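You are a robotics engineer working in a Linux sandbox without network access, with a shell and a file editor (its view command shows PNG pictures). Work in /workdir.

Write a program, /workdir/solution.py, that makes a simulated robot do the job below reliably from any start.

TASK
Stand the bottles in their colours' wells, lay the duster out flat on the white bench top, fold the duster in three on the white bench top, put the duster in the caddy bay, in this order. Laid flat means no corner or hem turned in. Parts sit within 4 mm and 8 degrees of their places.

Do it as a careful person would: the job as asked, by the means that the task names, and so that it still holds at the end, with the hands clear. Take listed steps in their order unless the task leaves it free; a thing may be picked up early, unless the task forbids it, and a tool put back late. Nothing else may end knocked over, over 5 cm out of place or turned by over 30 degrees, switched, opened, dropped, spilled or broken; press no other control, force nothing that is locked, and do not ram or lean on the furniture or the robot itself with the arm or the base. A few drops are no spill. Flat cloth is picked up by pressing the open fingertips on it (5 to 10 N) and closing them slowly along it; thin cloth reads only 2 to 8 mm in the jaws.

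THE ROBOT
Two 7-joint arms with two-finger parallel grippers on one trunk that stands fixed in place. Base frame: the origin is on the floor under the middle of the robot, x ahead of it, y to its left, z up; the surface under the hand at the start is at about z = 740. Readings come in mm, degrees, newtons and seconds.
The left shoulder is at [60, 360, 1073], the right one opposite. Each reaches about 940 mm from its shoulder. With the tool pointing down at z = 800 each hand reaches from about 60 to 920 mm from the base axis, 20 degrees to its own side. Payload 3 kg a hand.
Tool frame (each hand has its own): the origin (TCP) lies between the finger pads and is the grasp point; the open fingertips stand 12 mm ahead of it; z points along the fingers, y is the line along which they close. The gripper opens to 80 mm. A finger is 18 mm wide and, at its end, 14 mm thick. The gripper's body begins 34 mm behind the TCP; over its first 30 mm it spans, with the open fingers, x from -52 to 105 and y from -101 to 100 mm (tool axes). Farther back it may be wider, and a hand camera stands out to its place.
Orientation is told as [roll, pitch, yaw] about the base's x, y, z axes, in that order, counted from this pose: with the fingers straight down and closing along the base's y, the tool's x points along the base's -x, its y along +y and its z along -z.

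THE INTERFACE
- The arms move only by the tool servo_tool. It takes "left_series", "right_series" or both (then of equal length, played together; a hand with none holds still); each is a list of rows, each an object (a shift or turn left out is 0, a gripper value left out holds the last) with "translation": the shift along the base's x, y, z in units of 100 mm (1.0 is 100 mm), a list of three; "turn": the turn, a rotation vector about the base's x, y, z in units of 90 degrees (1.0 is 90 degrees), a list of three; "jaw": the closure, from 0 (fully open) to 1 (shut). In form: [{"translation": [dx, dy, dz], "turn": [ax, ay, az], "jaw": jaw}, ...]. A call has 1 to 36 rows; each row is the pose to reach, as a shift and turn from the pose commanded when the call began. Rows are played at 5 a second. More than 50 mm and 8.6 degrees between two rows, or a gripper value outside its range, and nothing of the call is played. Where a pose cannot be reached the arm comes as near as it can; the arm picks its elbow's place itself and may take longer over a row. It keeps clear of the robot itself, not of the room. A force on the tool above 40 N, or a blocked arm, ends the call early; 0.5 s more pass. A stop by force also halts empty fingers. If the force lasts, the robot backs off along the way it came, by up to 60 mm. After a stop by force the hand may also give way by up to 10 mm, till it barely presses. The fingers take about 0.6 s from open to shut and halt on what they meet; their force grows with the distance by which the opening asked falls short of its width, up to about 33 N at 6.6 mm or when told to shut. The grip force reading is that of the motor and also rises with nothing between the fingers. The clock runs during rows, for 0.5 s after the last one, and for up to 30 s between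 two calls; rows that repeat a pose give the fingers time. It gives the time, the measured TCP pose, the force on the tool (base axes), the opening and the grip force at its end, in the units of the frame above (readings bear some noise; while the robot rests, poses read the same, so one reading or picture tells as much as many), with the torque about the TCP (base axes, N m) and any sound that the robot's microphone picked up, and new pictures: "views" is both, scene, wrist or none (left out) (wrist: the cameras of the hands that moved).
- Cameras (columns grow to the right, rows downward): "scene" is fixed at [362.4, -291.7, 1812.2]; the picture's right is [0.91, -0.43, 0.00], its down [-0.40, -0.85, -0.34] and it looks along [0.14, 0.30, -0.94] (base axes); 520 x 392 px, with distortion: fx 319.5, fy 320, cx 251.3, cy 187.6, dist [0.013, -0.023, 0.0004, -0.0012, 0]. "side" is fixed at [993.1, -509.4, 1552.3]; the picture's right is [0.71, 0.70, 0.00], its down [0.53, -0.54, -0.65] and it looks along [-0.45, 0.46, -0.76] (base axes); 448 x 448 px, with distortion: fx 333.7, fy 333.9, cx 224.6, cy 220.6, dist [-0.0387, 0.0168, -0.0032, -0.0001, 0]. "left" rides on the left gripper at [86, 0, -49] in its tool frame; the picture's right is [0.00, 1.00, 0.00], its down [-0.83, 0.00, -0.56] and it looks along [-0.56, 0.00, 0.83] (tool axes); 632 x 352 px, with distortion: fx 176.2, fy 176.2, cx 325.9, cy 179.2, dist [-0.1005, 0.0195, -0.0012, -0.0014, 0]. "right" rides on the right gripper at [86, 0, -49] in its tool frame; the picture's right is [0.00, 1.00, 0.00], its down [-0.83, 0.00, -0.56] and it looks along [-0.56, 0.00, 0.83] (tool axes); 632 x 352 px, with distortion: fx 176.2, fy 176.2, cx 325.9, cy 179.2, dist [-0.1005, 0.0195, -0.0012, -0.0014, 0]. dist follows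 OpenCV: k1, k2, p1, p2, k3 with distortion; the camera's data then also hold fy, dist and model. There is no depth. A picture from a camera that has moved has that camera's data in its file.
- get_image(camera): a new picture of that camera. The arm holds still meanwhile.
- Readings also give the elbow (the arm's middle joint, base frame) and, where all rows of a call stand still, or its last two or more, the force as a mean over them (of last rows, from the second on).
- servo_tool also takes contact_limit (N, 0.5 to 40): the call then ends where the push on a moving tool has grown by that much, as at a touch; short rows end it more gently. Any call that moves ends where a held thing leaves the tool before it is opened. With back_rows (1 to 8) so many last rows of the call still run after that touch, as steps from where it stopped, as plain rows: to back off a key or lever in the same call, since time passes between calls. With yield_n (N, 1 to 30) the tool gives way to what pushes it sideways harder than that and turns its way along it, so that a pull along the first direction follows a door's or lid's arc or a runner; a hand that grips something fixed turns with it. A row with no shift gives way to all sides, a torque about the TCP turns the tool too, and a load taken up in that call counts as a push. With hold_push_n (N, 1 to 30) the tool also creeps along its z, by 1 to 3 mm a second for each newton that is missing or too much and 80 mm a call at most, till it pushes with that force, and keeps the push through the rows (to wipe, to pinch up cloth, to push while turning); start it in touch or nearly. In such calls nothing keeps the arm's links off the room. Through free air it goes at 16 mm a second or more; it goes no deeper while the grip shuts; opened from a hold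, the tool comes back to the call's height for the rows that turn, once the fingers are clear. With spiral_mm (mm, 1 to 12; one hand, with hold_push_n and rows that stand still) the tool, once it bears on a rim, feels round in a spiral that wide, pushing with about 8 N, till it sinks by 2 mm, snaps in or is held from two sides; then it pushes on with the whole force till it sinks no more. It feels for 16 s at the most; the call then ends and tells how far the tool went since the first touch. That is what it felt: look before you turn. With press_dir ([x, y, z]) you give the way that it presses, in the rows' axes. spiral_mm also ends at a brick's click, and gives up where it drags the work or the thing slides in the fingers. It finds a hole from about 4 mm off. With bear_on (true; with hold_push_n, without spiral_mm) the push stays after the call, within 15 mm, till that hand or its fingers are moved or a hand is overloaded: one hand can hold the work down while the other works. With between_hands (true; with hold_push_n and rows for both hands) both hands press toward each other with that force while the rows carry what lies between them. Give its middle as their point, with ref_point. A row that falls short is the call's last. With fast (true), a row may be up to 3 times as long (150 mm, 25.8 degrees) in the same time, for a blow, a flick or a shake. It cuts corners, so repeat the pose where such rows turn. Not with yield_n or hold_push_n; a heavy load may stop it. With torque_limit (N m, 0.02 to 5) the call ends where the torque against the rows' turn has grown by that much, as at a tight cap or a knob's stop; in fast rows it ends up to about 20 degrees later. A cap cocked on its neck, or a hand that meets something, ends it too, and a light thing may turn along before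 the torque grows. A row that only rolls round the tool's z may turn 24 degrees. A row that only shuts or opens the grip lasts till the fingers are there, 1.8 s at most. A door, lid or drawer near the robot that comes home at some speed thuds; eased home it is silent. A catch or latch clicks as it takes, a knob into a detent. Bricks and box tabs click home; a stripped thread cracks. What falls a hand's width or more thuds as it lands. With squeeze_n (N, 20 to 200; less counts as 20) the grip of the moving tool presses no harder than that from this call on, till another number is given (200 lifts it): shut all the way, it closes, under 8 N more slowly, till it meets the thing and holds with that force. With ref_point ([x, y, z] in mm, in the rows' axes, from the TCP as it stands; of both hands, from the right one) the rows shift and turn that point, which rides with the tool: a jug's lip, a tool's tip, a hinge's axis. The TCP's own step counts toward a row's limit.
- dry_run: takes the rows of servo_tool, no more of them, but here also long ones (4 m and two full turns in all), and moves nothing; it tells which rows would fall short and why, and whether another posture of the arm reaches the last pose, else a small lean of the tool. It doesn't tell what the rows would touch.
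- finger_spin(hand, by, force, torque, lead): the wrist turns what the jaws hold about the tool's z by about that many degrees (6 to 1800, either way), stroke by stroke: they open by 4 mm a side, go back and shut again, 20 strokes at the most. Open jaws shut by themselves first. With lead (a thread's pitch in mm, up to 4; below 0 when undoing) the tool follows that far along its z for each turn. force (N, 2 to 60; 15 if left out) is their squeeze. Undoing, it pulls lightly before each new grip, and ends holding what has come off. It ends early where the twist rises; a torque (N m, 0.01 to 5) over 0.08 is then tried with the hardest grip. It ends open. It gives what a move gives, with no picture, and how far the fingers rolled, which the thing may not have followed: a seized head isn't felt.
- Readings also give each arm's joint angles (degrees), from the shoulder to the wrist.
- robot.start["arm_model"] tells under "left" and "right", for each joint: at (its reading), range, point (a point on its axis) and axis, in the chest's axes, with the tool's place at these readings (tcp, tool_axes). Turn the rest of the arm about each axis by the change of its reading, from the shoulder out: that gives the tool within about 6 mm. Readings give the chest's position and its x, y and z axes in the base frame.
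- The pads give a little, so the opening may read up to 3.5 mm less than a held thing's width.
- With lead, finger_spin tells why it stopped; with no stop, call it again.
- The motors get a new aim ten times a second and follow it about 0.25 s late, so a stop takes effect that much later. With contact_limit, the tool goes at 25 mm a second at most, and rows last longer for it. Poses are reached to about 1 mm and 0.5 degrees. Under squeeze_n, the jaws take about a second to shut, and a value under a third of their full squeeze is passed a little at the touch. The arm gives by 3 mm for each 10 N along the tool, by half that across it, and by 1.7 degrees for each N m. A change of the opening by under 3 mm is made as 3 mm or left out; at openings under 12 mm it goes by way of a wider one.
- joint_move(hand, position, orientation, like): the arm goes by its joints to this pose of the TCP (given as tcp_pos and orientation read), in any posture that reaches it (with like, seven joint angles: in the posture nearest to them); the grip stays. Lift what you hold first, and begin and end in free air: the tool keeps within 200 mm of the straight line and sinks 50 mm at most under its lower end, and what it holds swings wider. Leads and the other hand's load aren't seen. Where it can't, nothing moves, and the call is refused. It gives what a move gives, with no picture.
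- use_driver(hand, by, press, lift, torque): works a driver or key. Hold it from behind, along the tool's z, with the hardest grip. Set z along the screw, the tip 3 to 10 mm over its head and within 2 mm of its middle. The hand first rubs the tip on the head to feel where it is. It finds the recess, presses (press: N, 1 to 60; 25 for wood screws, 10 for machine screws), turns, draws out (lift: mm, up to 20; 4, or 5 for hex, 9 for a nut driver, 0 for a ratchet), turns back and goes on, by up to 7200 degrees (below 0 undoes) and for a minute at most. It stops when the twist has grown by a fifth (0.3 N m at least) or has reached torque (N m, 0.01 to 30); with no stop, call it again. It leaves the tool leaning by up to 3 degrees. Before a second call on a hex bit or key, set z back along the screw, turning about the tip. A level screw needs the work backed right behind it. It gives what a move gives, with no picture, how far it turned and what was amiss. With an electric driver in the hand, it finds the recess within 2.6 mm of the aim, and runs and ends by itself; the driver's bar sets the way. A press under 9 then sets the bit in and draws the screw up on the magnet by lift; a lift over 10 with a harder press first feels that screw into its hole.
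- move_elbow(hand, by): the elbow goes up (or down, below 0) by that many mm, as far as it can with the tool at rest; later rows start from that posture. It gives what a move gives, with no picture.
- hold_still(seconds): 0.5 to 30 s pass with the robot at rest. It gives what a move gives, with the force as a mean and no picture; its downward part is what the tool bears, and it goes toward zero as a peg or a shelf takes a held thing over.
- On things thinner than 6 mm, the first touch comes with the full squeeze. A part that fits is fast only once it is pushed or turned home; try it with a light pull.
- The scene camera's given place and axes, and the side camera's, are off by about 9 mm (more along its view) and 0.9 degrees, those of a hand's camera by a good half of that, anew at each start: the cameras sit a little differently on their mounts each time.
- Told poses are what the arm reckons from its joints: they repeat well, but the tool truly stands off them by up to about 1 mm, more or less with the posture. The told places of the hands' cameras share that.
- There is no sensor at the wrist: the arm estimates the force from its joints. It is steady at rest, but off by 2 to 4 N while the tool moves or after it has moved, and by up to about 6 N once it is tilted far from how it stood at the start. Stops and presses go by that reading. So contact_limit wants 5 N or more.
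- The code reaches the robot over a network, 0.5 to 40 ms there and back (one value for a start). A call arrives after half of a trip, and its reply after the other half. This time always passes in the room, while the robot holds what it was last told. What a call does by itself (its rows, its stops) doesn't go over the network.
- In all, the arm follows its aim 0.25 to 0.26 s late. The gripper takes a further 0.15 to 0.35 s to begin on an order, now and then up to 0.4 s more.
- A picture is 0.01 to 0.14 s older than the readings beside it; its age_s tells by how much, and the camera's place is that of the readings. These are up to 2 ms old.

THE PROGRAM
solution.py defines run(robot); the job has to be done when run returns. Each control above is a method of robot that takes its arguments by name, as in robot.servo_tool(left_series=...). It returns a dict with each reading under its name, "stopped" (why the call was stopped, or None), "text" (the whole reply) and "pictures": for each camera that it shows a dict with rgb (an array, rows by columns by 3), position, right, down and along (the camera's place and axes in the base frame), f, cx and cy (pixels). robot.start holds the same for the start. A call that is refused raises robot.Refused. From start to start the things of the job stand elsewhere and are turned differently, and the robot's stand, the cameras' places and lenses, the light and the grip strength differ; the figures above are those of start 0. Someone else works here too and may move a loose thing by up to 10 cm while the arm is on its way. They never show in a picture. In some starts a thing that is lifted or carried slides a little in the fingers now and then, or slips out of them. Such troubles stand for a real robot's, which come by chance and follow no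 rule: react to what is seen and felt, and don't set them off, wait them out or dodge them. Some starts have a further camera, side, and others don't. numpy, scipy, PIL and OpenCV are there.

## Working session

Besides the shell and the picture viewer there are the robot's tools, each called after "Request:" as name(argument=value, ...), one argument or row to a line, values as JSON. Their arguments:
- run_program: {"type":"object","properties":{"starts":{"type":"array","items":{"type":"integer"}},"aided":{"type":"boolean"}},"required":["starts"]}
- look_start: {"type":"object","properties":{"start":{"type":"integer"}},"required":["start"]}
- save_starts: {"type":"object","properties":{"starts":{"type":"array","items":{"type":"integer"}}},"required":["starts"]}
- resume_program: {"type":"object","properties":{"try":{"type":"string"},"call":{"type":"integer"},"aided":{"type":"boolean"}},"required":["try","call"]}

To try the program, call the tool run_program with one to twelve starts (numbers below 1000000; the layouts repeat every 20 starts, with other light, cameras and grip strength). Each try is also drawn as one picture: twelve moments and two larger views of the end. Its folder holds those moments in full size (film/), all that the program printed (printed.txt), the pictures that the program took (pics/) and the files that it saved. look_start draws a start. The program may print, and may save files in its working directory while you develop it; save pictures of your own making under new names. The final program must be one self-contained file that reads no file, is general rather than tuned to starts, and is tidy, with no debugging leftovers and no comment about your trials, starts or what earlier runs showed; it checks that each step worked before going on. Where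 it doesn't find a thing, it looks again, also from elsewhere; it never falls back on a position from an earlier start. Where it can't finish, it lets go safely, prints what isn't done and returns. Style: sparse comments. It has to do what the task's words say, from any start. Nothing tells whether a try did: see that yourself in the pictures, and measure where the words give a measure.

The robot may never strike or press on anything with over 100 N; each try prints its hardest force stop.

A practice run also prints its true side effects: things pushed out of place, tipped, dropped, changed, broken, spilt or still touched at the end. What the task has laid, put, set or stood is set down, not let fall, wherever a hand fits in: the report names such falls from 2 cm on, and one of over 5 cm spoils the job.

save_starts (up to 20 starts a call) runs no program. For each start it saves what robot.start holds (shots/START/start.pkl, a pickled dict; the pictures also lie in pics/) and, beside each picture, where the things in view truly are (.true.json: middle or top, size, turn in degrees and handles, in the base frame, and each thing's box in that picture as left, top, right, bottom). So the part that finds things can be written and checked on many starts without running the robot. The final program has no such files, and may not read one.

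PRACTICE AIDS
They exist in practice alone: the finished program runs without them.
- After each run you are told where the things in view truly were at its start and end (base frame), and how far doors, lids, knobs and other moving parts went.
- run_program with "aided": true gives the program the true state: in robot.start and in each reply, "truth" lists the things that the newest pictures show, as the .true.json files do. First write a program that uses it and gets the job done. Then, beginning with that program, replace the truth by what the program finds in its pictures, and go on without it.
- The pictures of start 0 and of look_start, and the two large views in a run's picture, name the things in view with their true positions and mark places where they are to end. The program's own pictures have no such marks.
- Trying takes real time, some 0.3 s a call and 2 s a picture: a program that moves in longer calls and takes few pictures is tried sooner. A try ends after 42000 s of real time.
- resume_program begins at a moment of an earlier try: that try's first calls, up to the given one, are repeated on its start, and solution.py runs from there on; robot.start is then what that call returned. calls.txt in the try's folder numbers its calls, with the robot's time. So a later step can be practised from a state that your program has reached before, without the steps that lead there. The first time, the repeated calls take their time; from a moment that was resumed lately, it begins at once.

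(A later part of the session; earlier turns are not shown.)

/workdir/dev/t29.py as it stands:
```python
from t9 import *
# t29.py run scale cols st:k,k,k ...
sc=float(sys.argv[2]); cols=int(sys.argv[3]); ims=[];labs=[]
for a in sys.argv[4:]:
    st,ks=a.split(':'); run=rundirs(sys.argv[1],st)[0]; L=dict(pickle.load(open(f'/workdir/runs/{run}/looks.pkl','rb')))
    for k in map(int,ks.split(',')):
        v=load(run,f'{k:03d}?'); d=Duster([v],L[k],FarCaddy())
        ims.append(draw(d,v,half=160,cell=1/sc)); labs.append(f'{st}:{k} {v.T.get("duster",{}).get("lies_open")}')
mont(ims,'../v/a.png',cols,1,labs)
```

```bash
cd /workdir; python dev/t30.py 044 | cut -c10-; for r in 65 79; do grep -B3 -A2 "40 N" runs/044_start$r/log.txt | cut -c1-260; echo; done; cd dev; rm ../v/a.png; python t29.py 44 0.62 6 60:179,190 61:266,277 62:165,176 64:173,184 65:185,196 66:160,171 71:225,236 72:167,178 73:215,226 74:273,295 77:213,283 79:238,249
```

```text
60 #173 [0,0] run107 | m=18.1 side= 16 z0= 2 w=3.0>2.6 end=  -1 z=20 | m=18.7 side= 17 z0= 6 w=3.3>3.0 end=  13 z=23 | k[0, 1] span 246 farshift [-18. -15.]
60 #184 [1,0] run127 | m=14.8 side= 20 z0=13 w=4.4>3.0 end=  47 z=12 | m=15.6 side= 18 z0= 6 w=4.1>3.7 end=   8 z=18 | k[3, 2] span 245 farshift [ -8. -15.]
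61 #260 [0,0] run94 | m=18.9 side= 16 z0= 6 w=6.7>2.8 end=   6 z=23 | m=17.2 side= 16 z0= 2 w=3.4>3.1 end=  15 z=17 | k[3, 0] span 265 farshift [ -9. -15.]
61 #271 [1,0] run114 | m=15.8 side= 16 z0= 6 w=3.9>3.4 end=  19 z=23 | m=11.7 side= 10 z0=16 w=3.9>3.6 end=  11 z=31 | k[2, 1] span 267 farshift [ -8. -12.]
62 #158 [0,0] run95 | m=16.3 side= 13 z0= 9 w=4.1>3.6 end=  30 z=17 | m=17.9 side= 17 z0= 2 w=3.4>2.9 end=  -9 z=12 | k[3, 0] span 265 farshift [-13. -21.]
62 #170 [1,0] run114 | m=17.7 side= 14 z0= 4 w=4.1>3.6 end=   5 z=20 | m=16.2 side= 19 z0= 8 w=5.0>3.4 end=  25 z=36 | k[2, 1] span 267 farshift [-18.  -4.]
64 #167 [0,0] run108 | m=17.8 side= 16 z0= 2 w=3.8>3.5 end=   8 z=18 | m=18.8 side= 16 z0= 3 w=3.8>3.5 end=  32 z=26 | k[0, 1] span 248 farshift [-27. -14.]
64 #178 [1,0] run126 | m=16.0 side= 14 z0=11 w=4.2>3.8 end=  31 z=18 | m=16.1 side= 15 z0= 5 w=3.2>2.9 end= -10 z=25 | k[3, 2] span 242 farshift [-22.  18.]
65 #179 [0,0] run94 | m=17.1 side= 17 z0= 8 w=2.9>2.7 end=  20 z=20 | m=17.8 side= 17 z0= 2 w=4.2>4.2 end=  33 z=17 | k[3, 0] span 265 farshift [-17. -28.]
65 #190 [1,0] run113 | m=18.0 side= 17 z0= 3 w=3.6>3.1 end=   1 z=24 | m=15.7 side= 22 z0= 9 w=3.4>2.1 end=  -5 z=25 | k[2, 1] span 268 farshift [-9. -7.]
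66 #154 [0,0] run95 | m=17.3 side= 17 z0= 8 w=4.0>3.0 end=  45 z= 9 | m=17.3 side= 16 z0= 2 w=4.3>4.0 end=  32 z=18 | k[3, 0] span 258 farshift [-12. -11.]
66 #165 [1,0] run114 | m=16.5 side= 17 z0= 4 w=4.0>3.6 end= -15 z=20 | m=12.3 side= 11 z0=19 w=4.0>4.0 end=  -6 z=37 | k[2, 1] span 265 farshift [-9. -5.]
71 #219 [0,0] run94 | m=17.8 side= 19 z0= 9 w=3.4>3.0 end=   5 z=27 | m=17.7 side= 17 z0= 3 w=4.3>3.8 end=   3 z=21 | k[1, 2] span 268 farshift [-24. -12.]
71 #230 [1,0] run114 | m=16.4 side= 16 z0= 2 w=4.2>3.6 end=  14 z=24 | m=15.1 side= 15 z0= 7 w=4.8>4.5 end=  14 z=27 | k[0, 3] span 269 farshift [-14. -14.]
72 #150 [0,0] MISS   | m=18.5 side= 19 z0=12 w=3.5>0.0| m=19.4 side= 15 z0= 3 w=4.2>3.8
72 #161 [0,1] run94 | m=20.9 side= 20 z0= 7 w=4.2>3.8 end=  22 z=35 | m=15.1 side= 23 z0= 2 w=4.2>4.2 end=  42 z=20 | k[1, 2] span 259 farshift [-12. -10.]
72 #172 [1,0] run114 | m=15.7 side= 13 z0= 2 w=4.5>4.2 end=  -7 z=20 | m=14.1 side= 18 z0= 8 w=3.5>3.2 end=  29 z=16 | k[0, 3] span 266 farshift [-13.  34.]
73 #209 [0,0] run107 | m=19.1 side= 16 z0= 2 w=3.7>3.3 end=  21 z=21 | m=17.1 side= 17 z0= 4 w=4.1>3.3 end=  30 z=25 | k[0, 1] span 246 farshift [-27. -14.]
73 #220 [1,0] run127 | m=14.5 side=  7 z0=20 w=3.3>2.6 end=  -8 z=15 | m=17.3 side= 13 z0= 3 w=7.8>3.7 end=  11 z=22 | k[3, 2] span 237 farshift [-18.  20.]
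74 #174 [0,0] MISS   | m=16.4 side= 16 z0= 2 w=3.2>3.2| m=19.0 side= 16 z0= 5 w=0.0>0.0
74 #185 [0,1] run108 | m=13.1 side= 26 z0= 4 w=4.0>3.2 end=   6 z=16 | m=20.0 side= 18 z0= 5 w=3.6>2.9 end= -14 z=32 | k[0, 1] span 238 farshift [-16.  -2.]
74 #256 [0,0] MISS   | m=17.2 side= 20 z0= 7 w=3.2>0.0| m=19.0 side= 16 z0= 5 w=4.3>4.3
74 #267 [0,1] run106 | m=20.0 side= 17 z0= 2 w=4.0>3.6 end=  29 z=19 | m=14.4 side= 22 z0= 2 w=4.0>2.9 end=  25 z=20 | k[3, 2] span 237 farshift [-10.  -7.]
74 #278 [1,0] MISS   | m=15.7 side= 16 z0= 2 w=4.3>4.0| m=16.5 side= 18 z0= 3 w=0.0>0.0
74 #289 [1,1] run126 | m=12.6 side= 22 z0= 2 w=4.0>3.2 end=  21 z=31 | m=17.2 side= 18 z0= 2 w=3.6>2.9 end=   2 z=29 | k[0, 1] span 237 farshift [-5.  3.]
77 #207 [0,0] run94 | m=15.8 side= 14 z0=11 w=4.3>4.0 end=   8 z=23 | m=17.2 side= 17 z0= 2 w=4.0>3.6 end=  -6 z=19 | k[3, 0] span 266 farshift [-11. -18.]
77 #265 [0,0] run94 | m=18.3 side= 13 z0= 3 w=4.0>3.6 end=   3 z=18 | m=16.1 side= 19 z0= 5 w=7.6>3.6 end=  20 z=23 | k[2, 1] span 268 farshift [-26.  -5.]
77 #276 [1,0] run114 | m=17.5 side= 17 z0= 7 w=4.3>4.0 end= -11 z=34 | m=15.0 side= 17 z0= 8 w=3.6>3.3 end=  -4 z=18 | k[3, 0] span 266 farshift [-12. -24.]
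79 #232 [0,0] run95 | m=14.0 side= 11 z0=13 w=3.9>3.8 end=  17 z=21 | m=17.3 side= 18 z0= 8 w=3.8>3.2 end=  19 z=20 | k[1, 2] span 261 farshift [-12. -10.]
79 #243 [1,0] run113 | m=17.3 side= 16 z0= 2 w=3.2>3.0 end=   5 z=23 | m=12.1 side= 14 z0=15 w=4.2>3.6 end=  18 z=23 | k[0, 3] span 264 farshift [ -4. -22.]
79 #409 [0,0] run94 | m=15.2 side= 17 z0=11 w=3.9>3.8 end=  39 z=22 | m=14.4 side= 10 z0=12 w=4.4>4.0 end=  36 z=18 | k[2, 1] span 265 farshift [-13. -19.]
79 #420 [1,0] run114 | m=15.9 side= 16 z0= 2 w=3.6>3.5 end=   9 z=22 | m=16.3 side= 16 z0= 7 w=3.6>3.4 end= -11 z=24 | k[3, 0] span 268 farshift [-3. 16.]
       TRUE glass cleaner bottle [645.0, 24.0, 818.0] 0   
    #72 t=151.4 r1 [644.8  25.1 914.8][0. 0. 0.] F[ 2.  0. -0.] w=64.0 q3=17   
    #73 t=153.9 r10 [644.8  25.2 870.3][0. 0. 0.] F[ 1. -0. -1.] w=64.0 q3=16   
    #74 t=155.5 r1 [644.7  25.2 872. ][ 0. -0.  0.] F[ 0. -0.  1.] w=28.3 q3=16  stopped in row 1 (right hand): the force on the tool passed its limit at 40 N (the readings are from after the {'stops so far': '1, the hardest at 40 N', 'stopped in row 1 (right 
  pick -> True
  insert[blue]
--
    carry[right,blue,[ 692. -180.],0]
      route[right,[644.7  25.2],[ 692. -180.],arr(240, 375)]
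      route -> [[ 644.7   25.2] [ 692.  -180. ]]
      #75 t=158.1 r9 [ 692.2 -179.6  886.7][ 0. -0.  0.] F[-0. -0. -2.] w=28.3 q3=13   {'stops so far': '1, the hardest at 40 N'}
         TRUE glass cleaner bottle [692.0, -181.0, 833.0] 0   
      in_hand[right,blue]
--
      route[right,[ 692.2 -179.6],[ 691.3 -336.7],arr(240, 375)]
      route[right,[ 692.2 -179.6],[ 691.3 -336.7],arr(240, 375)]
      route -> [[ 692.2 -179.6] [ 691.3 -336.7]]
      #76 t=160.7 r9 [ 691.5 -336.9  943.4][ 0. -0.  0.] F[ 0.  2. -2.] w=28.3 q3=10   {'stops so far': '1, the hardest at 40 N'}
         TRUE glass cleaner bottle [691.0, -338.0, 890.0] 0   
      in_hand[right,blue]
      in_hand -> <blue [ 691.4 -337.   943.1] ax[0. 0.] q=0.85>
    carry -> <blue [ 691.4 -337.   943.1] ax[0. 0.] q=0.85>
    fit_well[[V76r],blue,[ 691.8 -421.7]] -> [ 691.1 -423. ]
    #77 t=162.5 r5 [ 691.7 -422.7  931.8][0. 0. 0.] F[-1. -0. -3.] w=28.3 q3=8   {'stops so far': '1, the hardest at 40 N'}
    #78 t=167.7 r26 [ 691.  -423.   876.1][0. 0. 0.] F[ 1.  1. -2.] w=28.3 q3=9  stopped in row 23 (right hand): the force on the tool changed by as much as was asked; the commanded pose now  {'stops so far': '1, the hardest at 40 N', 'stopped in row 23 (right
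    #79 t=168.8 r1 [ 691.1 -422.9  876.2][ 0. -0.  0.] F[1. 0. 1.] w=54.4 q3=9   {'stops so far': '1, the hardest at 40 N'}
    #80 t=170.1 r4 [ 690.4 -423.   937.2][0. 0. 0.] F[-1.  0. -1.] w=54.4 q3=10   {'stops so far': '1, the hardest at 40 N'}
    #81 t=None   {'taken': ''}
       TRUE glass cleaner bottle [691.0, -424.0, 822.0] 0   
--
  free_spot[[819.4 307.2],75,[left,right],yellow]
  free_spot -> [636.  32.]
  relay[<yellow [819.4 307.2 871. ] ax[0. 0.] q=0.82>,[636.  32.]]
    #82 t=172.6 r9 [ 430.3 -439.7 1080.2][ 0. -0.  0.] F[ 2.  1. -2.] w=54.4 q3=5   {'stops so far': '1, the hardest at 40 N'}
    #83 dry {}
    pick[left,<yellow [819.4 307.2 871. ] ax[0. 0.] q=0.82>,0,0]
      #84 t=176.9 l13 [818.6 308.4 928.1][ 0.  0. -0.] F[ 1.  0. -1.] w=64.3 q3=-12   {'stops so far': '1, the hardest at 40 N'}
      #85 t=178.4 l1 [820.1 305.  913.1][-0.  0. -0.] F[ 0.  0. -1.] w=64.3 q3=-12   {'stops so far': '1, the hardest at 40 N'}
      #86 t=181.0 l10 [820.  303.9 871.9][0. 0. 0.] F[0. 1. 0.] w=64.3 q3=-12   {'stops so far': '1, the hardest at 40 N'}
      #87 t=182.7 l1 [820.  303.9 872.1][0. 0. 0.] F[ 0.  1. -1.] w=27.7 q3=-12   {'stops so far': '1, the hardest at 40 N'}
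    pick -> True
    carry[left,yellow,[636.  32.],0]
      route[left,[820.  303.9],[636.  32.],arr(240, 375)]
      route -> [[820.  303.9] [740.  180. ] [636.   32. ]]
      #88 t=186.6 l13 [635.8  31.9 887.6][-0.  0. -0.] F[ 0.  2. -2.] w=27.7 q3=-10   {'stops so far': '1, the hardest at 40 N'}
         TRUE wood polish bottle [637.0, 33.0, 834.0] 0   
      in_hand[left,yellow]
      in_hand -> <yellow [636.   31.6 886.8] ax[0. 0.] q=0.85>
    carry -> <yellow [636.   31.6 886.8] ax[0. 0.] q=0.85>
    set_down[left,<yellow [636.   31.6 886.8] ax[0. 0.] q=0.85>]
      #89 t=187.5 l1 [635.9  31.9 878.2][-0.  0. -0.] F[ 1.  1. -1.] w=27.7 q3=-9   {'stops so far': '1, the hardest at 40 N'}
      #90 t=189.5 l11 [635.9  31.8 872.1][-0.  0. -0.] F[ 0.  1. -1.] w=27.7 q3=-9  stopped in row 8 (left hand): the force on the tool changed by as much as was asked; the commanded pose now li {'stops so far': '1, the hardest at 40 N', 'stopped in row 8 (lef
      #91 t=190.7 l1 [635.9  31.8 872.2][-0.  0. -0.] F[0. 1. 2.] w=53.8 q3=-9   {'stops so far': '1, the hardest at 40 N'}
      #92 t=192.0 l4 [635.9  32.3 938.4][-0.  0. -0.] F[ 1.  0. -2.] w=53.8 q3=-10   {'stops so far': '1, the hardest at 40 N'}
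advance[<yellow [636.   31.6 871. ] ax[0. 0.] q=0.00>]
  #93 t=195.5 l14 [ 429.4  459.9 1079. ][ 0. -0.  0.] F[ 3. -1. -1.] w=53.8 q3=-28   {'stops so far': '1, the hardest at 40 N'}
  #94 dry {}
  pick[right,<yellow [636.   31.6 871. ] ax[0. 0.] q=0.00>,0,0]
    #95 t=199.4 r16 [636.3  31.7 927.6][0. 0. 0.] F[ 0.  1. -2.] w=64.3 q3=24   {'stops so far': '1, the hardest at 40 N'}
       TRUE wood polish bottle [636.0, 32.0, 818.0] 0   
    #96 t=200.2 r1 [635.2  32.3 915. ][ 0. -0.  0.] F[ 0. -0. -1.] w=64.3 q3=24   {'stops so far': '1, the hardest at 40 N'}
    #97 t=202.7 r10 [635.9  32.5 870.2][-0.  0.  0.] F[0. 1. 0.] w=64.3 q3=24   {'stops so far': '1, the hardest at 40 N'}
    #98 t=204.1 r1 [636.2  32.9 871.8][-0. -0.  0.] F[-0.  0.  1.] w=28.6 q3=24   {'stops so far': '1, the hardest at 40 N'}
  pick -> True
  insert[yellow]
--
    carry[right,yellow,[ 536. -184.],0]
      route[right,[636.2  32.9],[ 536. -184.],arr(240, 375)]
      route -> [[ 636.2   32.9] [ 536.  -184. ]]
      #99 t=206.7 r10 [ 535.9 -184.3  885.9][0. 0. 0.] F[ 1.  1. -4.] w=28.6 q3=26   {'stops so far': '1, the hardest at 40 N'}
         TRUE wood polish bottle [536.0, -185.0, 832.0] 0   
      in_hand[right,yellow]
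--
      route[right,[ 535.9 -184.3],[ 535.9 -338.7],arr(240, 375)]
      route[right,[ 535.9 -184.3],[ 535.9 -338.7],arr(240, 375)]
      route -> [[ 535.9 -184.3] [ 535.9 -338.7]]
      #100 t=209.3 r9 [ 536.2 -339.   942.3][0. 0. 0.] F[-1.  1. -3.] w=28.6 q3=18   {'stops so far': '1, the hardest at 40 N'}
         TRUE wood polish bottle [536.0, -340.0, 889.0] 0   
      in_hand[right,yellow]
      in_hand -> <yellow [ 535.7 -339.3  942.9] ax[0. 0.] q=0.85>
    carry -> <yellow [ 535.7 -339.3  942.9] ax[0. 0.] q=0.85>
    fit_well[[V100r],yellow,[ 536.3 -423.7]] -> [ 536.9 -422.8]
    #101 t=211.2 r5 [ 537.2 -422.3  931.5][0. 0. 0.] F[ 0.  1. -2.] w=28.6 q3=13   {'stops so far': '1, the hardest at 40 N'}
    #102 t=216.4 r27 [ 537.8 -422.9  875.7][0. 0. 0.] F[ 0.  1. -0.] w=28.6 q3=12  stopped in row 24 (right hand): the force on the tool changed by as much as was asked; the commanded pose now  {'stops so far': '1, the hardest at 40 N', 'stopped in row 24 (rig
    #103 t=217.5 r1 [ 538.  -422.9  875.8][0. 0. 0.] F[0. 1. 2.] w=54.6 q3=12   {'stops so far': '1, the hardest at 40 N'}
    #104 t=218.8 r4 [ 537.2 -422.9  937.5][0. 0. 0.] F[ 0.  1. -2.] w=54.6 q3=12   {'stops so far': '1, the hardest at 40 N'}
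    #105 t=None   {'taken': ''}
       TRUE wood polish bottle [538.0, -424.0, 822.0] 0   
survey[]
  #106 t=220.2 l4 [ 430.   459.7 1079.5][ 0. -0.  0.] F[ 1. -0. -0.] w=53.8 q3=-28 r4 [ 537.  -422.6 1080.3][0. 0. 0.] F[ 0.  2. -1.] w=54.6 q3=11   {'stops so far': '1, the hardest at 40 N'}
  #107 t=221.8 l5 [ 399.6  400.  1080.3][-0. 15.  0.] F[-0.  2.  0.] w=79.8 q3=-23 r5 [ 420.7 -400.  1080. ][-0. 15. -0.] F[ 2. -1.  0.] w=80.0 q3=11   {'stops so far': '1, the hardest at 40 N'}
  #108 t=224.1 l9 [ 470.1  170.  1080.3][ 0. 20. -0.] F[-0.  0.  0.] w=79.8 q3=-9 r9 [ 469.9 -129.6 1080. ][ 0. 20.  0.] F[ 0. -1.  0.] w=80.0 q3=29   {'stops so far': '1, the hardest at 40 N'}
  #109 t=226.7 l6 [ 560.9  150.4 1078.7][-0. -5.  0.] F[-0. -0. -0.] w=79.8 q3=-7 r6 [ 560.2 -150.1 1080.2][ 0. -5.  0.] F[-2.  0. -1.] w=80.0 q3=28   {'stops so far': '1, the hardest at 40 N'}
  #110 t=228.7 l7 [ 639.3  330.2 1080.2][ 0. 25.  0.] F[1. 0. 0.] w=79.8 q3=-20 r7 [ 619.4 -330.4 1079.9][-0. 25. -0.] F[0. 0. 0.] w=80.0 q3=23   {'stops so far': '1, the hardest at 40 N'}
  follow[[V107r,V108r,V109r,V110r]]
    fit_well[[V107r,V108r,V109r,V110r],red,[ 614.3 -422.4]] -> [ 611.7 -420.2]
--
  find_leaflet[[V107l,V107r,V108l,V108r,V109l,V109r,V110l,V110r],368.00,<<run_path>.Caddy object at 0x7fc5bbe3d6] -> None
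lay_flat[]
  look[]
    #111 t=233.9 l7 [ 431.4  459.  1080.6][ 0. -0. -0.] F[0. 0. 0.] w=79.8 q3=-24   {'stops so far': '1, the hardest at 40 N'}
    #112 t=237.6 r16 [480.  209.3 964.8][90. 20.  0.] F[ 0.  0. -0.] w=80.0 q3=37   {'stops so far': '1, the hardest at 40 N'}
  look -> <D mid[485.6 156.1] 207x202 ax14 open=0.475 nc=3 hem=0.64>
  spread[196,364,[16,8,30.00],True]
--
    #114 dry {'left hand would fall short': 'row 1, 2, 3 (row 1: the arm would meet the other arm; short by 127.0 mm and 15.0 degrees; no clear posture reaches the last pose from here)', 'right hand would fall short': 'row 3 (row 3: the arm would meet the othe
  spread -> False
  drag[[[196,1],[364,-1]],[16,8,30.00]]
    #115 t=242.5 r17 [ 429.8 -440.3 1080.6][0. 0. 0.] F[-0.  2.  0.] w=80.0 q3=13   {'stops so far': '1, the hardest at 40 N'}
    #116 dry {}
    #117 t=245.8 l10 [575.9 102.7 894.2][-4. -0.  0.] F[ 2. -0. -0.] w=29.4 q3=-7   {'stops so far': '1, the hardest at 40 N'}
    pinch[{left:[576.8 100.7 754.   -3.9   0.    0. ]}]
      #118 t=248.9 l9 [575.7  99.6 762.4][-4.  0.  0.] F[ 1.  1. -0.] w=29.4 q3=-4   {'stops so far': '1, the hardest at 40 N'}
      #119 t=250.6 l6 [576.9  99.1 755.1][-4. -0.  0.] F[-1.  1.  9.] w=29.4 q3=-4   {'stops so far': '1, the hardest at 40 N'}
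      #120 t=252.6 l1 [577.   99.2 755.4][-4. -0. -0.] F[-0.  1.  6.] w=3.6 q3=-4   {'stops so far': '1, the hardest at 40 N'}
      #121 t=253.5 l2 [576.   99.5 764.1][-4.  0.  0.] F[ 0. -0. -2.] w=3.6 q3=-4   {'stops so far': '1, the hardest at 40 N'}
    #122 t=256.2 l11 [658.7 -36.1 770.3][-4.  0.  0.] F[ 0. -0. -0.] w=3.6 q3=-4   {'stops so far': '1, the hardest at 40 N'}
    #123 t=257.5 l1 [658.7 -36.  770.2][-4.  0.  0.] F[ 0. -0. -0.] w=29.6 q3=-4   {'stops so far': '1, the hardest at 40 N'}
    #124 t=259.1 l5 [658.7 -36.  829.3][-4.  0.  0.] F[0. 1. 1.] w=29.6 q3=-4   {'stops so far': '1, the hardest at 40 N'}
  drag -> True
  look[]
    #125 t=263.2 l18 [ 429.8  460.1 1080.4][-0. -0.  0.] F[ 2. -1.  1.] w=29.6 q3=-26   {'stops so far': '1, the hardest at 40 N'}
    #126 t=266.9 r16 [565.6  76.  964.6][90. 20.  0.] F[-1.  2. -0.] w=80.0 q3=37   {'stops so far': '1, the hardest at 40 N'}
       TRUE duster [571.0, 65.0, 750.0]  [[613.0, 48.0, 742.0], [678.0, -56.0, 742.0], [419.0, -4.0, 742.0], [488.0, 184.0, 743.0]] 0.69 778.0
< truncated lines 158-1023 >
...[-2. -1. -1.] w=0.0 q3=8   {'stops so far': '1, the hardest at 40 N'}
    #375 t=946.1 l6 [536.   85.4 756.5][-133.    0.    0.] F[ 1. -0.  1.] w=0.0 q3=30 r6 [ 358.7 -105.4  754.4][47.  0.  0.] F[-2. -0.  4.] w=0.0 q3=7   {'stops so far': '1, the hardest at 40 N'}
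    #376 t=947.9 l6 [536.2  85.2 755.2][-133.    0.   -0.] F[-0. -0.  4.] w=0.0 q3=30 r6 [ 358.7 -105.4  754.4][47.  0.  0.] F[-2. -1.  4.] w=0.0 q3=7   {'stops so far': '1, the hardest at 40 N'}
    #377 t=949.4 l5 [542.1  92.1 755.1][-133.    0.    0.] F[-0. -3.  3.] w=0.0 q3=30 r5 [ 352.5 -111.3  754.5][47.  0.  0.] F[1. 2. 2.] w=0.0 q3=6   {'stops so far': '1, the hardest at 40 N'}
    #378 t=954.5 l23 [542.5  92.2 755.8][-133.    0.    0.] F[-1. -1.  5.] w=0.0 q3=30   {'stops so far': '1, the hardest at 40 N'}
    #379 t=959.7 r23 [ 352.3 -112.1  754.4][47.  0.  0.] F[-1.  2.  6.] w=0.0 q3=6   {'stops so far': '1, the hardest at 40 N'}
    #380 t=961.4 l6 [541.8  92.2 843.3][-133.    0.   -0.] F[ 0. -2. -3.] w=0.0 q3=40 r6 [ 351.8 -112.2  842.4][47.  0.  0.] F[-1.  2. -1.] w=0.0 q3=24   {'stops so far': '1, the hardest at 40 N'}
  look[]
    #381 t=966.6 l23 [ 429.8  459.7 1080.6][0. 0. 0.] F[-1. -2. -1.] w=0.0 q3=36   {'stops so far': '1, the hardest at 40 N'}
    #382 t=968.8   {'stops so far': '1, the hardest at 40 N'}
    #383 t=971.6 r11 [442.9  41.7 965.4][90. 20. -0.] F[-0.  1. -1.] w=79.6 q3=29   {'stops so far': '1, the hardest at 40 N'}
       TRUE duster [441.0, -16.0, 743.0]  [[554.0, -149.0, 748.0], [313.0, -144.0, 752.0], [330.0, 119.0, 751.0], [566.0, 115.0, 742.0]] 0.96 752.0
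  look -> <D mid[438.8 -16.5] 277x247 ax87 open=0.969 nc=4 hem=1.00>
  smooth[]
    #384 t=975.9 l18 [537.5  84.2 844.2][-134.    0.    0.] F[ 0. -1. -0.] w=0.0 q3=6 r18 [ 339.9 -116.9  844. ][46. -0. -0.] F[ 0.  2. -1.] w=0.0 q3=26   {'stops so far': '1, the hardest at 40 N'}
    #385 t=978.0 l7 [537.   86.1 762.1][-134.    0.    0.] F[-1. -2.  1.] w=0.0 q3=5 r7 [ 339.8 -115.7  762.2][46.  0. -0.] F[-1.  1.  1.] w=0.0 q3=7   {'stops so far': '1, the hardest at 40 N'}
    #386 t=979.7 l6 [537.1  86.4 756.3][-134.    0.    0.] F[ 0. -2.  1.] w=0.0 q3=5 r6 [ 339.7 -116.   758.9][46.  0. -0.] F[-1.  1.  2.] w=0.0 q3=6   {'stops so far': '1, the hardest at 40 N'}
    #387 t=981.5 l6 [537.3  86.5 755.3][-134.    0.    0.] F[ 1. -2.  4.] w=0.0 q3=5 r6 [ 339.6 -115.7  757. ][46.  0. -0.] F[-1.  1.  2.] w=0.0 q3=6   {'stops so far': '1, the hardest at 40 N'}
    #388 t=983.2 l6 [537.4  86.3 755.3][-134.    0.    0.] F[ 0. -1.  3.] w=0.0 q3=5 r6 [ 339.5 -116.   755.6][46.  0. -0.] F[-1.  0.  3.] w=0.0 q3=5   {'stops so far': '1, the hardest at 40 N'}
    #389 t=988.3 l23 [537.2  86.4 755.4][-134.    0.    0.] F[ 1. -2.  3.] w=0.0 q3=6   {'stops so far': '1, the hardest at 40 N'}
    #390 t=993.2 r22 [ 339.6 -115.8  755.5][46.  0. -0.] F[-0.  1.  2.] w=0.0 q3=5   {'stops so far': '1, the hardest at 40 N'}
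    #391 t=995.0 l6 [536.4  86.1 843.7][-134.    0.   -0.] F[ 1. -1. -1.] w=0.0 q3=9 r6 [ 339.6 -115.6  844.3][46.  0. -0.] F[-0.  0. -0.] w=0.0 q3=28   {'stops so far': '1, the hardest at 40 N'}
    #392 t=997.9 l12 [354.8  83.6 844.3][-49.  -0.   0.] F[ 1. -2. -0.] w=0.0 q3=3 r12 [ 527.1 -116.1  844.1][131.  -0.   0.] F[-1.  1.  1.] w=0.0 q3=30   {'stops so far': '1, the hardest at 40 N'}
    #393 t=1000.0 l7 [355.   84.1 761.9][-49.   0.   0.] F[-1. -1.  0.] w=0.0 q3=-0 r7 [ 527.1 -116.1  762.9][130.   0.  -0.] F[-2. -0.  1.] w=0.0 q3=21   {'stops so far': '1, the hardest at 40 N'}
    #394 t=1001.7 l6 [355.2  83.9 755.3][-49.   0.   0.] F[-1.  0.  4.] w=0.0 q3=-0 r6 [ 526.7 -116.8  757.7][130.   0.  -0.] F[-2.  0.  1.] w=0.0 q3=21   {'stops so far': '1, the hardest at 40 N'}
    #395 t=1003.5 l6 [355.2  83.9 755.4][-49.   0.   0.] F[-1.  0.  4.] w=0.0 q3=-0 r6 [ 526.8 -116.5  755.2][130.   0.  -0.] F[-1.  1.  3.] w=0.0 q3=20   {'stops so far': '1, the hardest at 40 N'}
    #396 t=1004.8 l4 [350.8  88.9 755.1][-49.   0.   0.] F[ 1. -3.  4.] w=0.0 q3=-0 r4 [ 532.1 -122.3  754.9][131.   0.  -0.] F[-1.  3.  2.] w=0.0 q3=20   {'stops so far': '1, the hardest at 40 N'}
    #397 t=1009.9 l23 [350.5  89.6 755. ][-49.   0.   0.] F[-2. -0.  9.] w=0.0 q3=0   {'stops so far': '1, the hardest at 40 N'}
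    #398 t=1014.8 r22 [ 531.8 -122.2  755.1][130.   0.  -0.] F[-1.  0.  1.] w=0.0 q3=21   {'stops so far': '1, the hardest at 40 N'}
    #399 t=1016.6 l6 [350.4  89.7 843.8][-49.   0.   0.] F[-1. -0. -2.] w=0.0 q3=1 r6 [ 532.  -123.   843.8][130.   0.   0.] F[-0.  1. -1.] w=0.0 q3=31   {'stops so far': '1, the hardest at 40 N'}
  look[]
    #400 t=1020.0 l14 [ 429.7  461.3 1080. ][-0.  0. -0.] F[-0. -2. -1.] w=0.0 q3=-23   {'stops so far': '1, the hardest at 40 N'}
    #401 t=1022.7 r11 [438.2  38.8 964.9][90. 20.  0.] F[0. 0. 0.] w=79.7 q3=37   {'stops so far': '1, the hardest at 40 N'}
       TRUE duster [441.0, -17.0, 743.0]  [[558.0, -155.0, 748.0], [315.0, -143.0, 752.0], [328.0, 122.0, 751.0], [567.0, 113.0, 742.0]] 0.99 752.0
  look -> <D mid[439.7 -16.5] 272x249 ax88 open=0.999 nc=4 hem=1.00>
--
  fold[0,0]
    #404 dry {}
    take[{left:[758,1,[340.9 109.1 754.  -90.1   0.    0. ]],right:[2,-1,[ 329.4 -134.1  754.    86.2    0.     0. ]]},[15,3,30.00]]
      #405 t=1027.1 l16 [341.3 108.6 823.4][-90.   0.   0.] F[1. 0. 1.] w=30.0 q3=-10 r16 [ 329.5 -134.7  824.3][86.  0. -0.] F[ 0.  0. -0.] w=30.6 q3=32   {'stops so far': '1, the hardest at 40 N'}
      pinch[{left:[341.6 105.6 754.  -90.1   0.    0. ],right:[ 329.4 -134.1  754.    86.2    0.     0. ]}]
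        #406 t=1029.2 l6 [341.2 105.1 761.8][-90.   0.   0.] F[ 0. -3.  1.] w=30.0 q3=-4 r6 [ 329.8 -134.2  761.7][86. -0.  0.] F[ 0.  2. -0.] w=30.6 q3=8   {'stops so far': '1, the hardest at 40 N'}
        #407 t=1031.5 l6 [341.6 105.3 755.4][-90.   0.   0.] F[ 0. -1.  6.] w=30.0 q3=-3 r6 [ 330.1 -134.   754.9][86. -0. -0.] F[0. 2. 6.] w=29.8 q3=4   {'stops so far': '1, the hardest at 40 N'}
        #408 t=1033.2 l6 [341.4 105.1 755.2][-90.   0.   0.] F[-0. -0.  8.] w=30.0 q3=-3 r6 [ 330.  -134.   754.7][86. -0. -0.] F[1. 2. 8.] w=29.8 q3=4   {'stops so far': '1, the hardest at 40 N'}
        #409 t=1038.7 l1 [341.9 104.1 755.6][-90.  -0.  -0.] F[ 0. -3.  7.] w=3.9 q3=-2 r1 [ 330.2 -133.7  754.9][86. -0. -0.] F[0. 2. 9.] w=4.4 q3=4   {'stops so far': '1, the hardest at 40 N'}
        #410 t=1040.4 l2 [341.5 106.1 765.1][-90.  -0.  -0.] F[-2. -4. -1.] w=3.8 q3=-3 r2 [ 329.6 -133.8  763.5][86. -0.  0.] F[ 0.  3. -2.] w=4.3 q3=8   {'stops so far': '1, the hardest at 40 N'}
    take -> {left:[341.6 105.6 754.  -90.1   0.    0. ],right:[ 329.4 -134.1  754.    86.2    0.     0. ]}
    #411 t=1043.9 l15 [435.7  96.8 801.7][-90.   0. -42.] F[ 1. -1. -1.] w=3.8 q3=-2 r15 [ 424.2 -135.3  801.2][86. -0. 42.] F[ 2.  1. -0.] w=4.0 q3=34   {'stops so far': '1, the hardest at 40 N'}
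    #412 t=1045.5 l1 [435.5  96.9 801.6][-90.   0. -42.] F[ 1. -1. -1.] w=50.3 q3=-2 r1 [ 424.3 -135.4  801. ][86. -0. 42.] F[ 1.  1. -0.] w=50.4 q3=34   {'stops so far': '1, the hardest at 40 N'}
    #413 t=1048.5 l12 [476.4  95.4 831.6][-90.   0.  -0.] F[ 2. -2. -0.] w=50.3 q3=-10 r12 [ 464.2 -136.2  832.6][86. -0.  0.] F[-2.  2. -2.] w=50.4 q3=28   {'stops so far': '1, the hardest at 40 N'}
  look[]
    #414 t=1052.6 l18 [ 430.2  460.5 1079.8][ 0. -0. -0.] F[ 2. -2.  0.] w=50.3 q3=-23   {'stops so far': '1, the hardest at 40 N'}
    #415 t=1055.0 r9 [480.2  35.5 964.4][90. 20. -0.] F[-0.  0. -1.] w=80.0 q3=37   {'stops so far': '1, the hardest at 40 N'}
       TRUE duster [458.0, -18.0, 745.0]  [[545.0, -153.0, 747.0], [459.0, -149.0, 758.0], [476.0, 108.0, 762.0], [548.0, 115.0, 742.0]] 0.64 762.0
  look -> <D mid[468.8 -18.6] 274x162 ax88 open=0.655 nc=4 hem=0.69>
--
  fold[1,0]
    #416 dry {}
    take[{left:[433,-1,[530.4 100.4 754.  -87.4   0.    0. ]],right:[164,1,[ 528.  -139.6  754.    89.9    0.     0. ]]},[15,3,30.00]]
      #417 t=1059.0 l16 [530.4 100.4 823.3][-88.  -0.   0.] F[-1. -0.  1.] w=30.3 q3=-10 r16 [ 527.5 -139.3  824.2][90.  0.  0.] F[ 0.  1. -1.] w=29.8 q3=30   {'stops so far': '1, the hardest at 40 N'}
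      pinch[{left:[531.3  99.2 754.  -87.4   0.    0. ],right:[ 527.7 -137.5  754.    89.9    0.     0. ]}]
        #418 t=1061.0 l6 [531.8  99.6 762.6][-87.   0.   0.] F[ 0. -2.  1.] w=30.3 q3=-7 r6 [ 528.1 -137.7  762. ][90.  0.  0.] F[0. 2. 0.] w=29.8 q3=22   {'stops so far': '1, the hardest at 40 N'}
        #419 t=1062.7 l6 [532.2  99.3 755.4][-87.   0.  -0.] F[-2. -1.  7.] w=30.4 q3=-6 r6 [ 528.2 -138.1  754.6][90.  0.  0.] F[-1.  1.  8.] w=29.8 q3=22   {'stops so far': '1, the hardest at 40 N'}
        #420 t=1068.2 l1 [532.5  98.5 755.4][-87.   0.  -0.] F[ 0. -4.  8.] w=3.6 q3=-6 r1 [ 528.3 -137.   754.8][90. -0. -0.] F[-0.  2.  7.] w=3.6 q3=22   {'stops so far': '1, the hardest at 40 N'}
        #421 t=1069.2 l2 [531.2  99.2 763.2][-87.   0.  -0.] F[ 1. -4. -1.] w=3.6 q3=-7 r2 [ 527.9 -137.4  763.6][90. -0. -0.] F[-1.  3. -1.] w=3.6 q3=23   {'stops so far': '1, the hardest at 40 N'}
    take -> {left:[531.3  99.2 754.  -87.4   0.    0. ],right:[ 527.7 -137.5  754.    89.9    0.     0. ]}
    #422 t=1073.2 l17 [418.1  95.5 810.5][-87.   0.  42.] F[ 0. -3. -1.] w=3.5 q3=-55 r17 [ 415.1 -133.1  810.8][ 90.   0. -42.] F[-1.  1. -1.] w=3.4 q3=0   {'stops so far': '1, the hardest at 40 N'}
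    #423 t=1075.0 l1 [418.3  95.8 810.5][-87.   0.  42.] F[-1. -2. -1.] w=50.4 q3=-55 r1 [ 415.2 -133.5  810.7][ 90.   0. -42.] F[-2.  0. -1.] w=50.3 q3=0   {'stops so far': '1, the hardest at 40 N'}
    #424 t=1078.2 l12 [378.2  95.6 841.3][-87.  -0.  -0.] F[ 0.  0. -2.] w=50.4 q3=-35 r12 [ 374.6 -133.5  840.4][90. -0.  0.] F[-0.  1.  0.] w=50.3 q3=14   {'stops so far': '1, the hardest at 40 N'}
  look[]
    #425 t=1082.8 l17 [ 430.4  459.9 1080.1][0. 0. 0.] F[ 0. -2. -0.] w=50.4 q3=-40   {'stops so far': '1, the hardest at 40 N'}
    #426 t=1085.3   {'stops so far': '1, the hardest at 40 N'}
    #427 t=1087.6 r9 [427.8  35.4 965.2][90. 20.  0.] F[-1. -0. -0.] w=80.0 q3=30   {'stops so far': '1, the hardest at 40 N'}
       TRUE duster [442.0, -22.0, 749.0]  [[427.0, -159.0, 764.0], [462.0, -153.0, 757.0], [460.0, 107.0, 766.0], [409.0, 98.0, 762.0]] 0.35 771.0
  look -> <D mid[437.9 -23.8] 291x93 ax88 open=0.361 nc=4 hem=0.32>
--
advance[1]
  stow[0]
    look_into_bay[]
      #428 t=1088.5 r1 [427.4  35.3 989.6][90. 20.  0.] F[ 0.  1. -1.] w=80.0 q3=31   {'stops so far': '1, the hardest at 40 N'}
      #429 t=1092.0 r15 [ 454.4 -289.8  990.3][ 0. 10.  0.] F[ 0.  3. -1.] w=80.0 q3=10   {'stops so far': '1, the hardest at 40 N'}
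      #430 t=1094.0 r7 [ 615.1 -389.9  990.4][-0. 30.  0.] F[ 2.  3. -1.] w=80.0 q3=4   {'stops so far': '1, the hardest at 40 N'}
      follow[[V429r,V430r]]
        fit_well[[V429r,V430r],red,[ 513.3 -473.2]] -> [ 513.  -473.5]
--
      follow -> True
    look_into_bay -> [V429r,V430r]
    look[]
      #431 t=1098.0 r16 [437.4  31.9 964.7][90. 20.  0.] F[-1. -0. -0.] w=80.0 q3=30   {'stops so far': '1, the hardest at 40 N'}
    look -> <D mid[437.7 -23.5] 292x93 ax88 open=0.361 nc=4 hem=0.36>
    #432 t=1101.3 r13 [ 433.6 -145.1  898.7][-2.  0.  0.] F[-1.  2. -0.] w=50.1 q3=20   {'stops so far': '1, the hardest at 40 N'}
    pinch[{right:[ 433.  -144.5  759.    -2.2    0.     0. ]}]
      #433 t=1103.6 r9 [ 432.6 -144.4  766.8][-2.  0.  0.] F[-1.  2.  0.] w=50.1 q3=11   {'stops so far': '1, the hardest at 40 N'}
      #434 t=1105.3 r6 [ 432.9 -144.4  758.3][-2.  0.  0.] F[-1.  1.  5.] w=49.9 q3=10   {'stops so far': '1, the hardest at 40 N'}
      #435 t=1107.1 r6 [ 433.2 -143.9  757.7][-2.  0.  0.] F[-2.  0.  8.] w=49.9 q3=10   {'stops so far': '1, the hardest at 40 N'}
      #436 t=1112.6 r1 [ 433.7 -143.4  757.9][-2. -0.  0.] F[1. 3. 6.] w=7.3 q3=9   {'stops so far': '1, the hardest at 40 N'}
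      #437 t=1113.5 r2 [ 432.4 -144.2  766.8][-2.  0. -0.] F[ 0.  1. -2.] w=7.2 q3=10   {'stops so far': '1, the hardest at 40 N'}
    #438 t=1121.3 r36 [ 595.1 -358.6 1070.4][-90.   0.   0.] F[-1.  2. -1.] w=6.9 q3=8   {'stops so far': '1, the hardest at 40 N'}
    #439 t=1122.4 r3 [ 594.5 -357.8 1070.1][-90.  -0.  -0.] F[-0.  1. -0.] w=6.9 q3=8   {'stops so far': '1, the hardest at 40 N'}
    #440 t=1129.8 r34 [ 369.6 -357.2  772.1][-90.   0.   0.] F[0. 0. 2.] w=6.9 q3=-0   {'stops so far': '1, the hardest at 40 N'}
    #441 t=1131.1 r1 [ 369.5 -357.2  772.1][-90.   0.   0.] F[0. 1. 0.] w=39.9 q3=-0   {'stops so far': '1, the hardest at 40 N'}
    #442 t=1132.6 r5 [ 369.7 -357.2  831.8][-90.   0.   0.] F[-0.  1. -1.] w=39.9 q3=9   {'stops so far': '1, the hardest at 40 N'}
    centre[]
      look_into_bay[]
        #443 t=1133.9 r4 [ 369.3 -357.   990.2][-90.   0.   0.] F[-1.  2. -2.] w=39.9 q3=12   {'stops so far': '1, the hardest at 40 N'}
        #444 t=1137.5 r15 [ 455.3 -289.9  989.6][ 0. 10. -0.] F[-0.  2. -1.] w=80.0 q3=2   {'stops so far': '1, the hardest at 40 N'}
           TRUE duster [466.0, -366.0, 753.0]  [[348.0, -349.0, 783.0], [343.0, -380.0, 751.0], [600.0, -397.0, 758.0], [595.0, -353.0, 775.0]] 0.35 783.0
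        #445 t=1139.4 r7 [ 613.9 -390.5  990.1][-0. 30.  0.] F[ 1.  2. -2.] w=80.0 q3=-4   {'stops so far': '1, the hardest at 40 N'}
        follow[[V444r,V445r]]
          fit_well[[V444r,V445r],red,[ 512.8 -473.3]] -> [ 513.4 -473.2]
--
          fit_well[[V444r,V445r],blue,[ 589.6 -473.6]] -> [ 589.7 -473.1]
        follow -> True
      look_into_bay -> [V444r,V445r]
      #446 t=1144.0 r18 [ 466.4 -362.3  796.9][-91. -10.  -0.] F[-1.  2.  0.] w=80.0 q3=-8   {'stops so far': '1, the hardest at 40 N'}
      #447 t=1146.2 r8 [ 466.9 -362.3  766.8][-91. -10.   0.] F[-0.  1.  0.] w=80.0 q3=-16   {'stops so far': '1, the hardest at 40 N'}
      #448 t=1147.9 r6 [ 475.  -362.5  767.2][-89. -10.   0.] F[-2.  1. -1.] w=80.0 q3=-19   {'stops so far': '1, the hardest at 40 N'}
      #449 t=1149.4 r5 [ 474.8 -362.3  826.5][-89. -10.   0.] F[-1.  0. -1.] w=80.0 q3=-27   {'stops so far': '1, the hardest at 40 N'}
      look_into_bay[]
        #450 t=1150.8 r4 [ 475.3 -362.6  990.2][-89. -10.   0.] F[-1.  1. -1.] w=80.0 q3=-26   {'stops so far': '1, the hardest at 40 N'}
        #451 t=1154.3 r15 [ 454.7 -289.4  990.6][ 0. 10. -0.] F[ 1.  0. -1.] w=80.0 q3=-42   {'stops so far': '1, the hardest at 40 N'}
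           TRUE duster [473.0, -366.0, 752.0]  [[352.0, -349.0, 777.0], [347.0, -384.0, 751.0], [607.0, -397.0, 757.0], [601.0, -351.0, 774.0]] 0.35 777.0
        #452 t=1156.3 r7 [ 615.  -389.6  989.8][ 0. 30.  0.] F[2. 2. 1.] w=80.0 q3=-48   {'stops so far': '1, the hardest at 40 N'}
        follow[[V451r,V452r]]
          fit_well[[V451r,V452r],red,[ 513.2 -473. ]] -> [ 512.8 -473. ]
--
          fit_well[[V451r,V452r],blue,[ 590.  -473.2]] -> [ 589.5 -473.3]
        follow -> True
      look_into_bay -> [V451r,V452r]
#453 t=1158.5 r6 [ 429.6 -439.9 1079.5][-0. -0. -0.] F[ 0.  1. -2.] w=80.0 q3=-42   {'stops so far': '1, the hardest at 40 N'}
#454 t=1160.4   {'stops so far': '1, the hardest at 40 N'}
```

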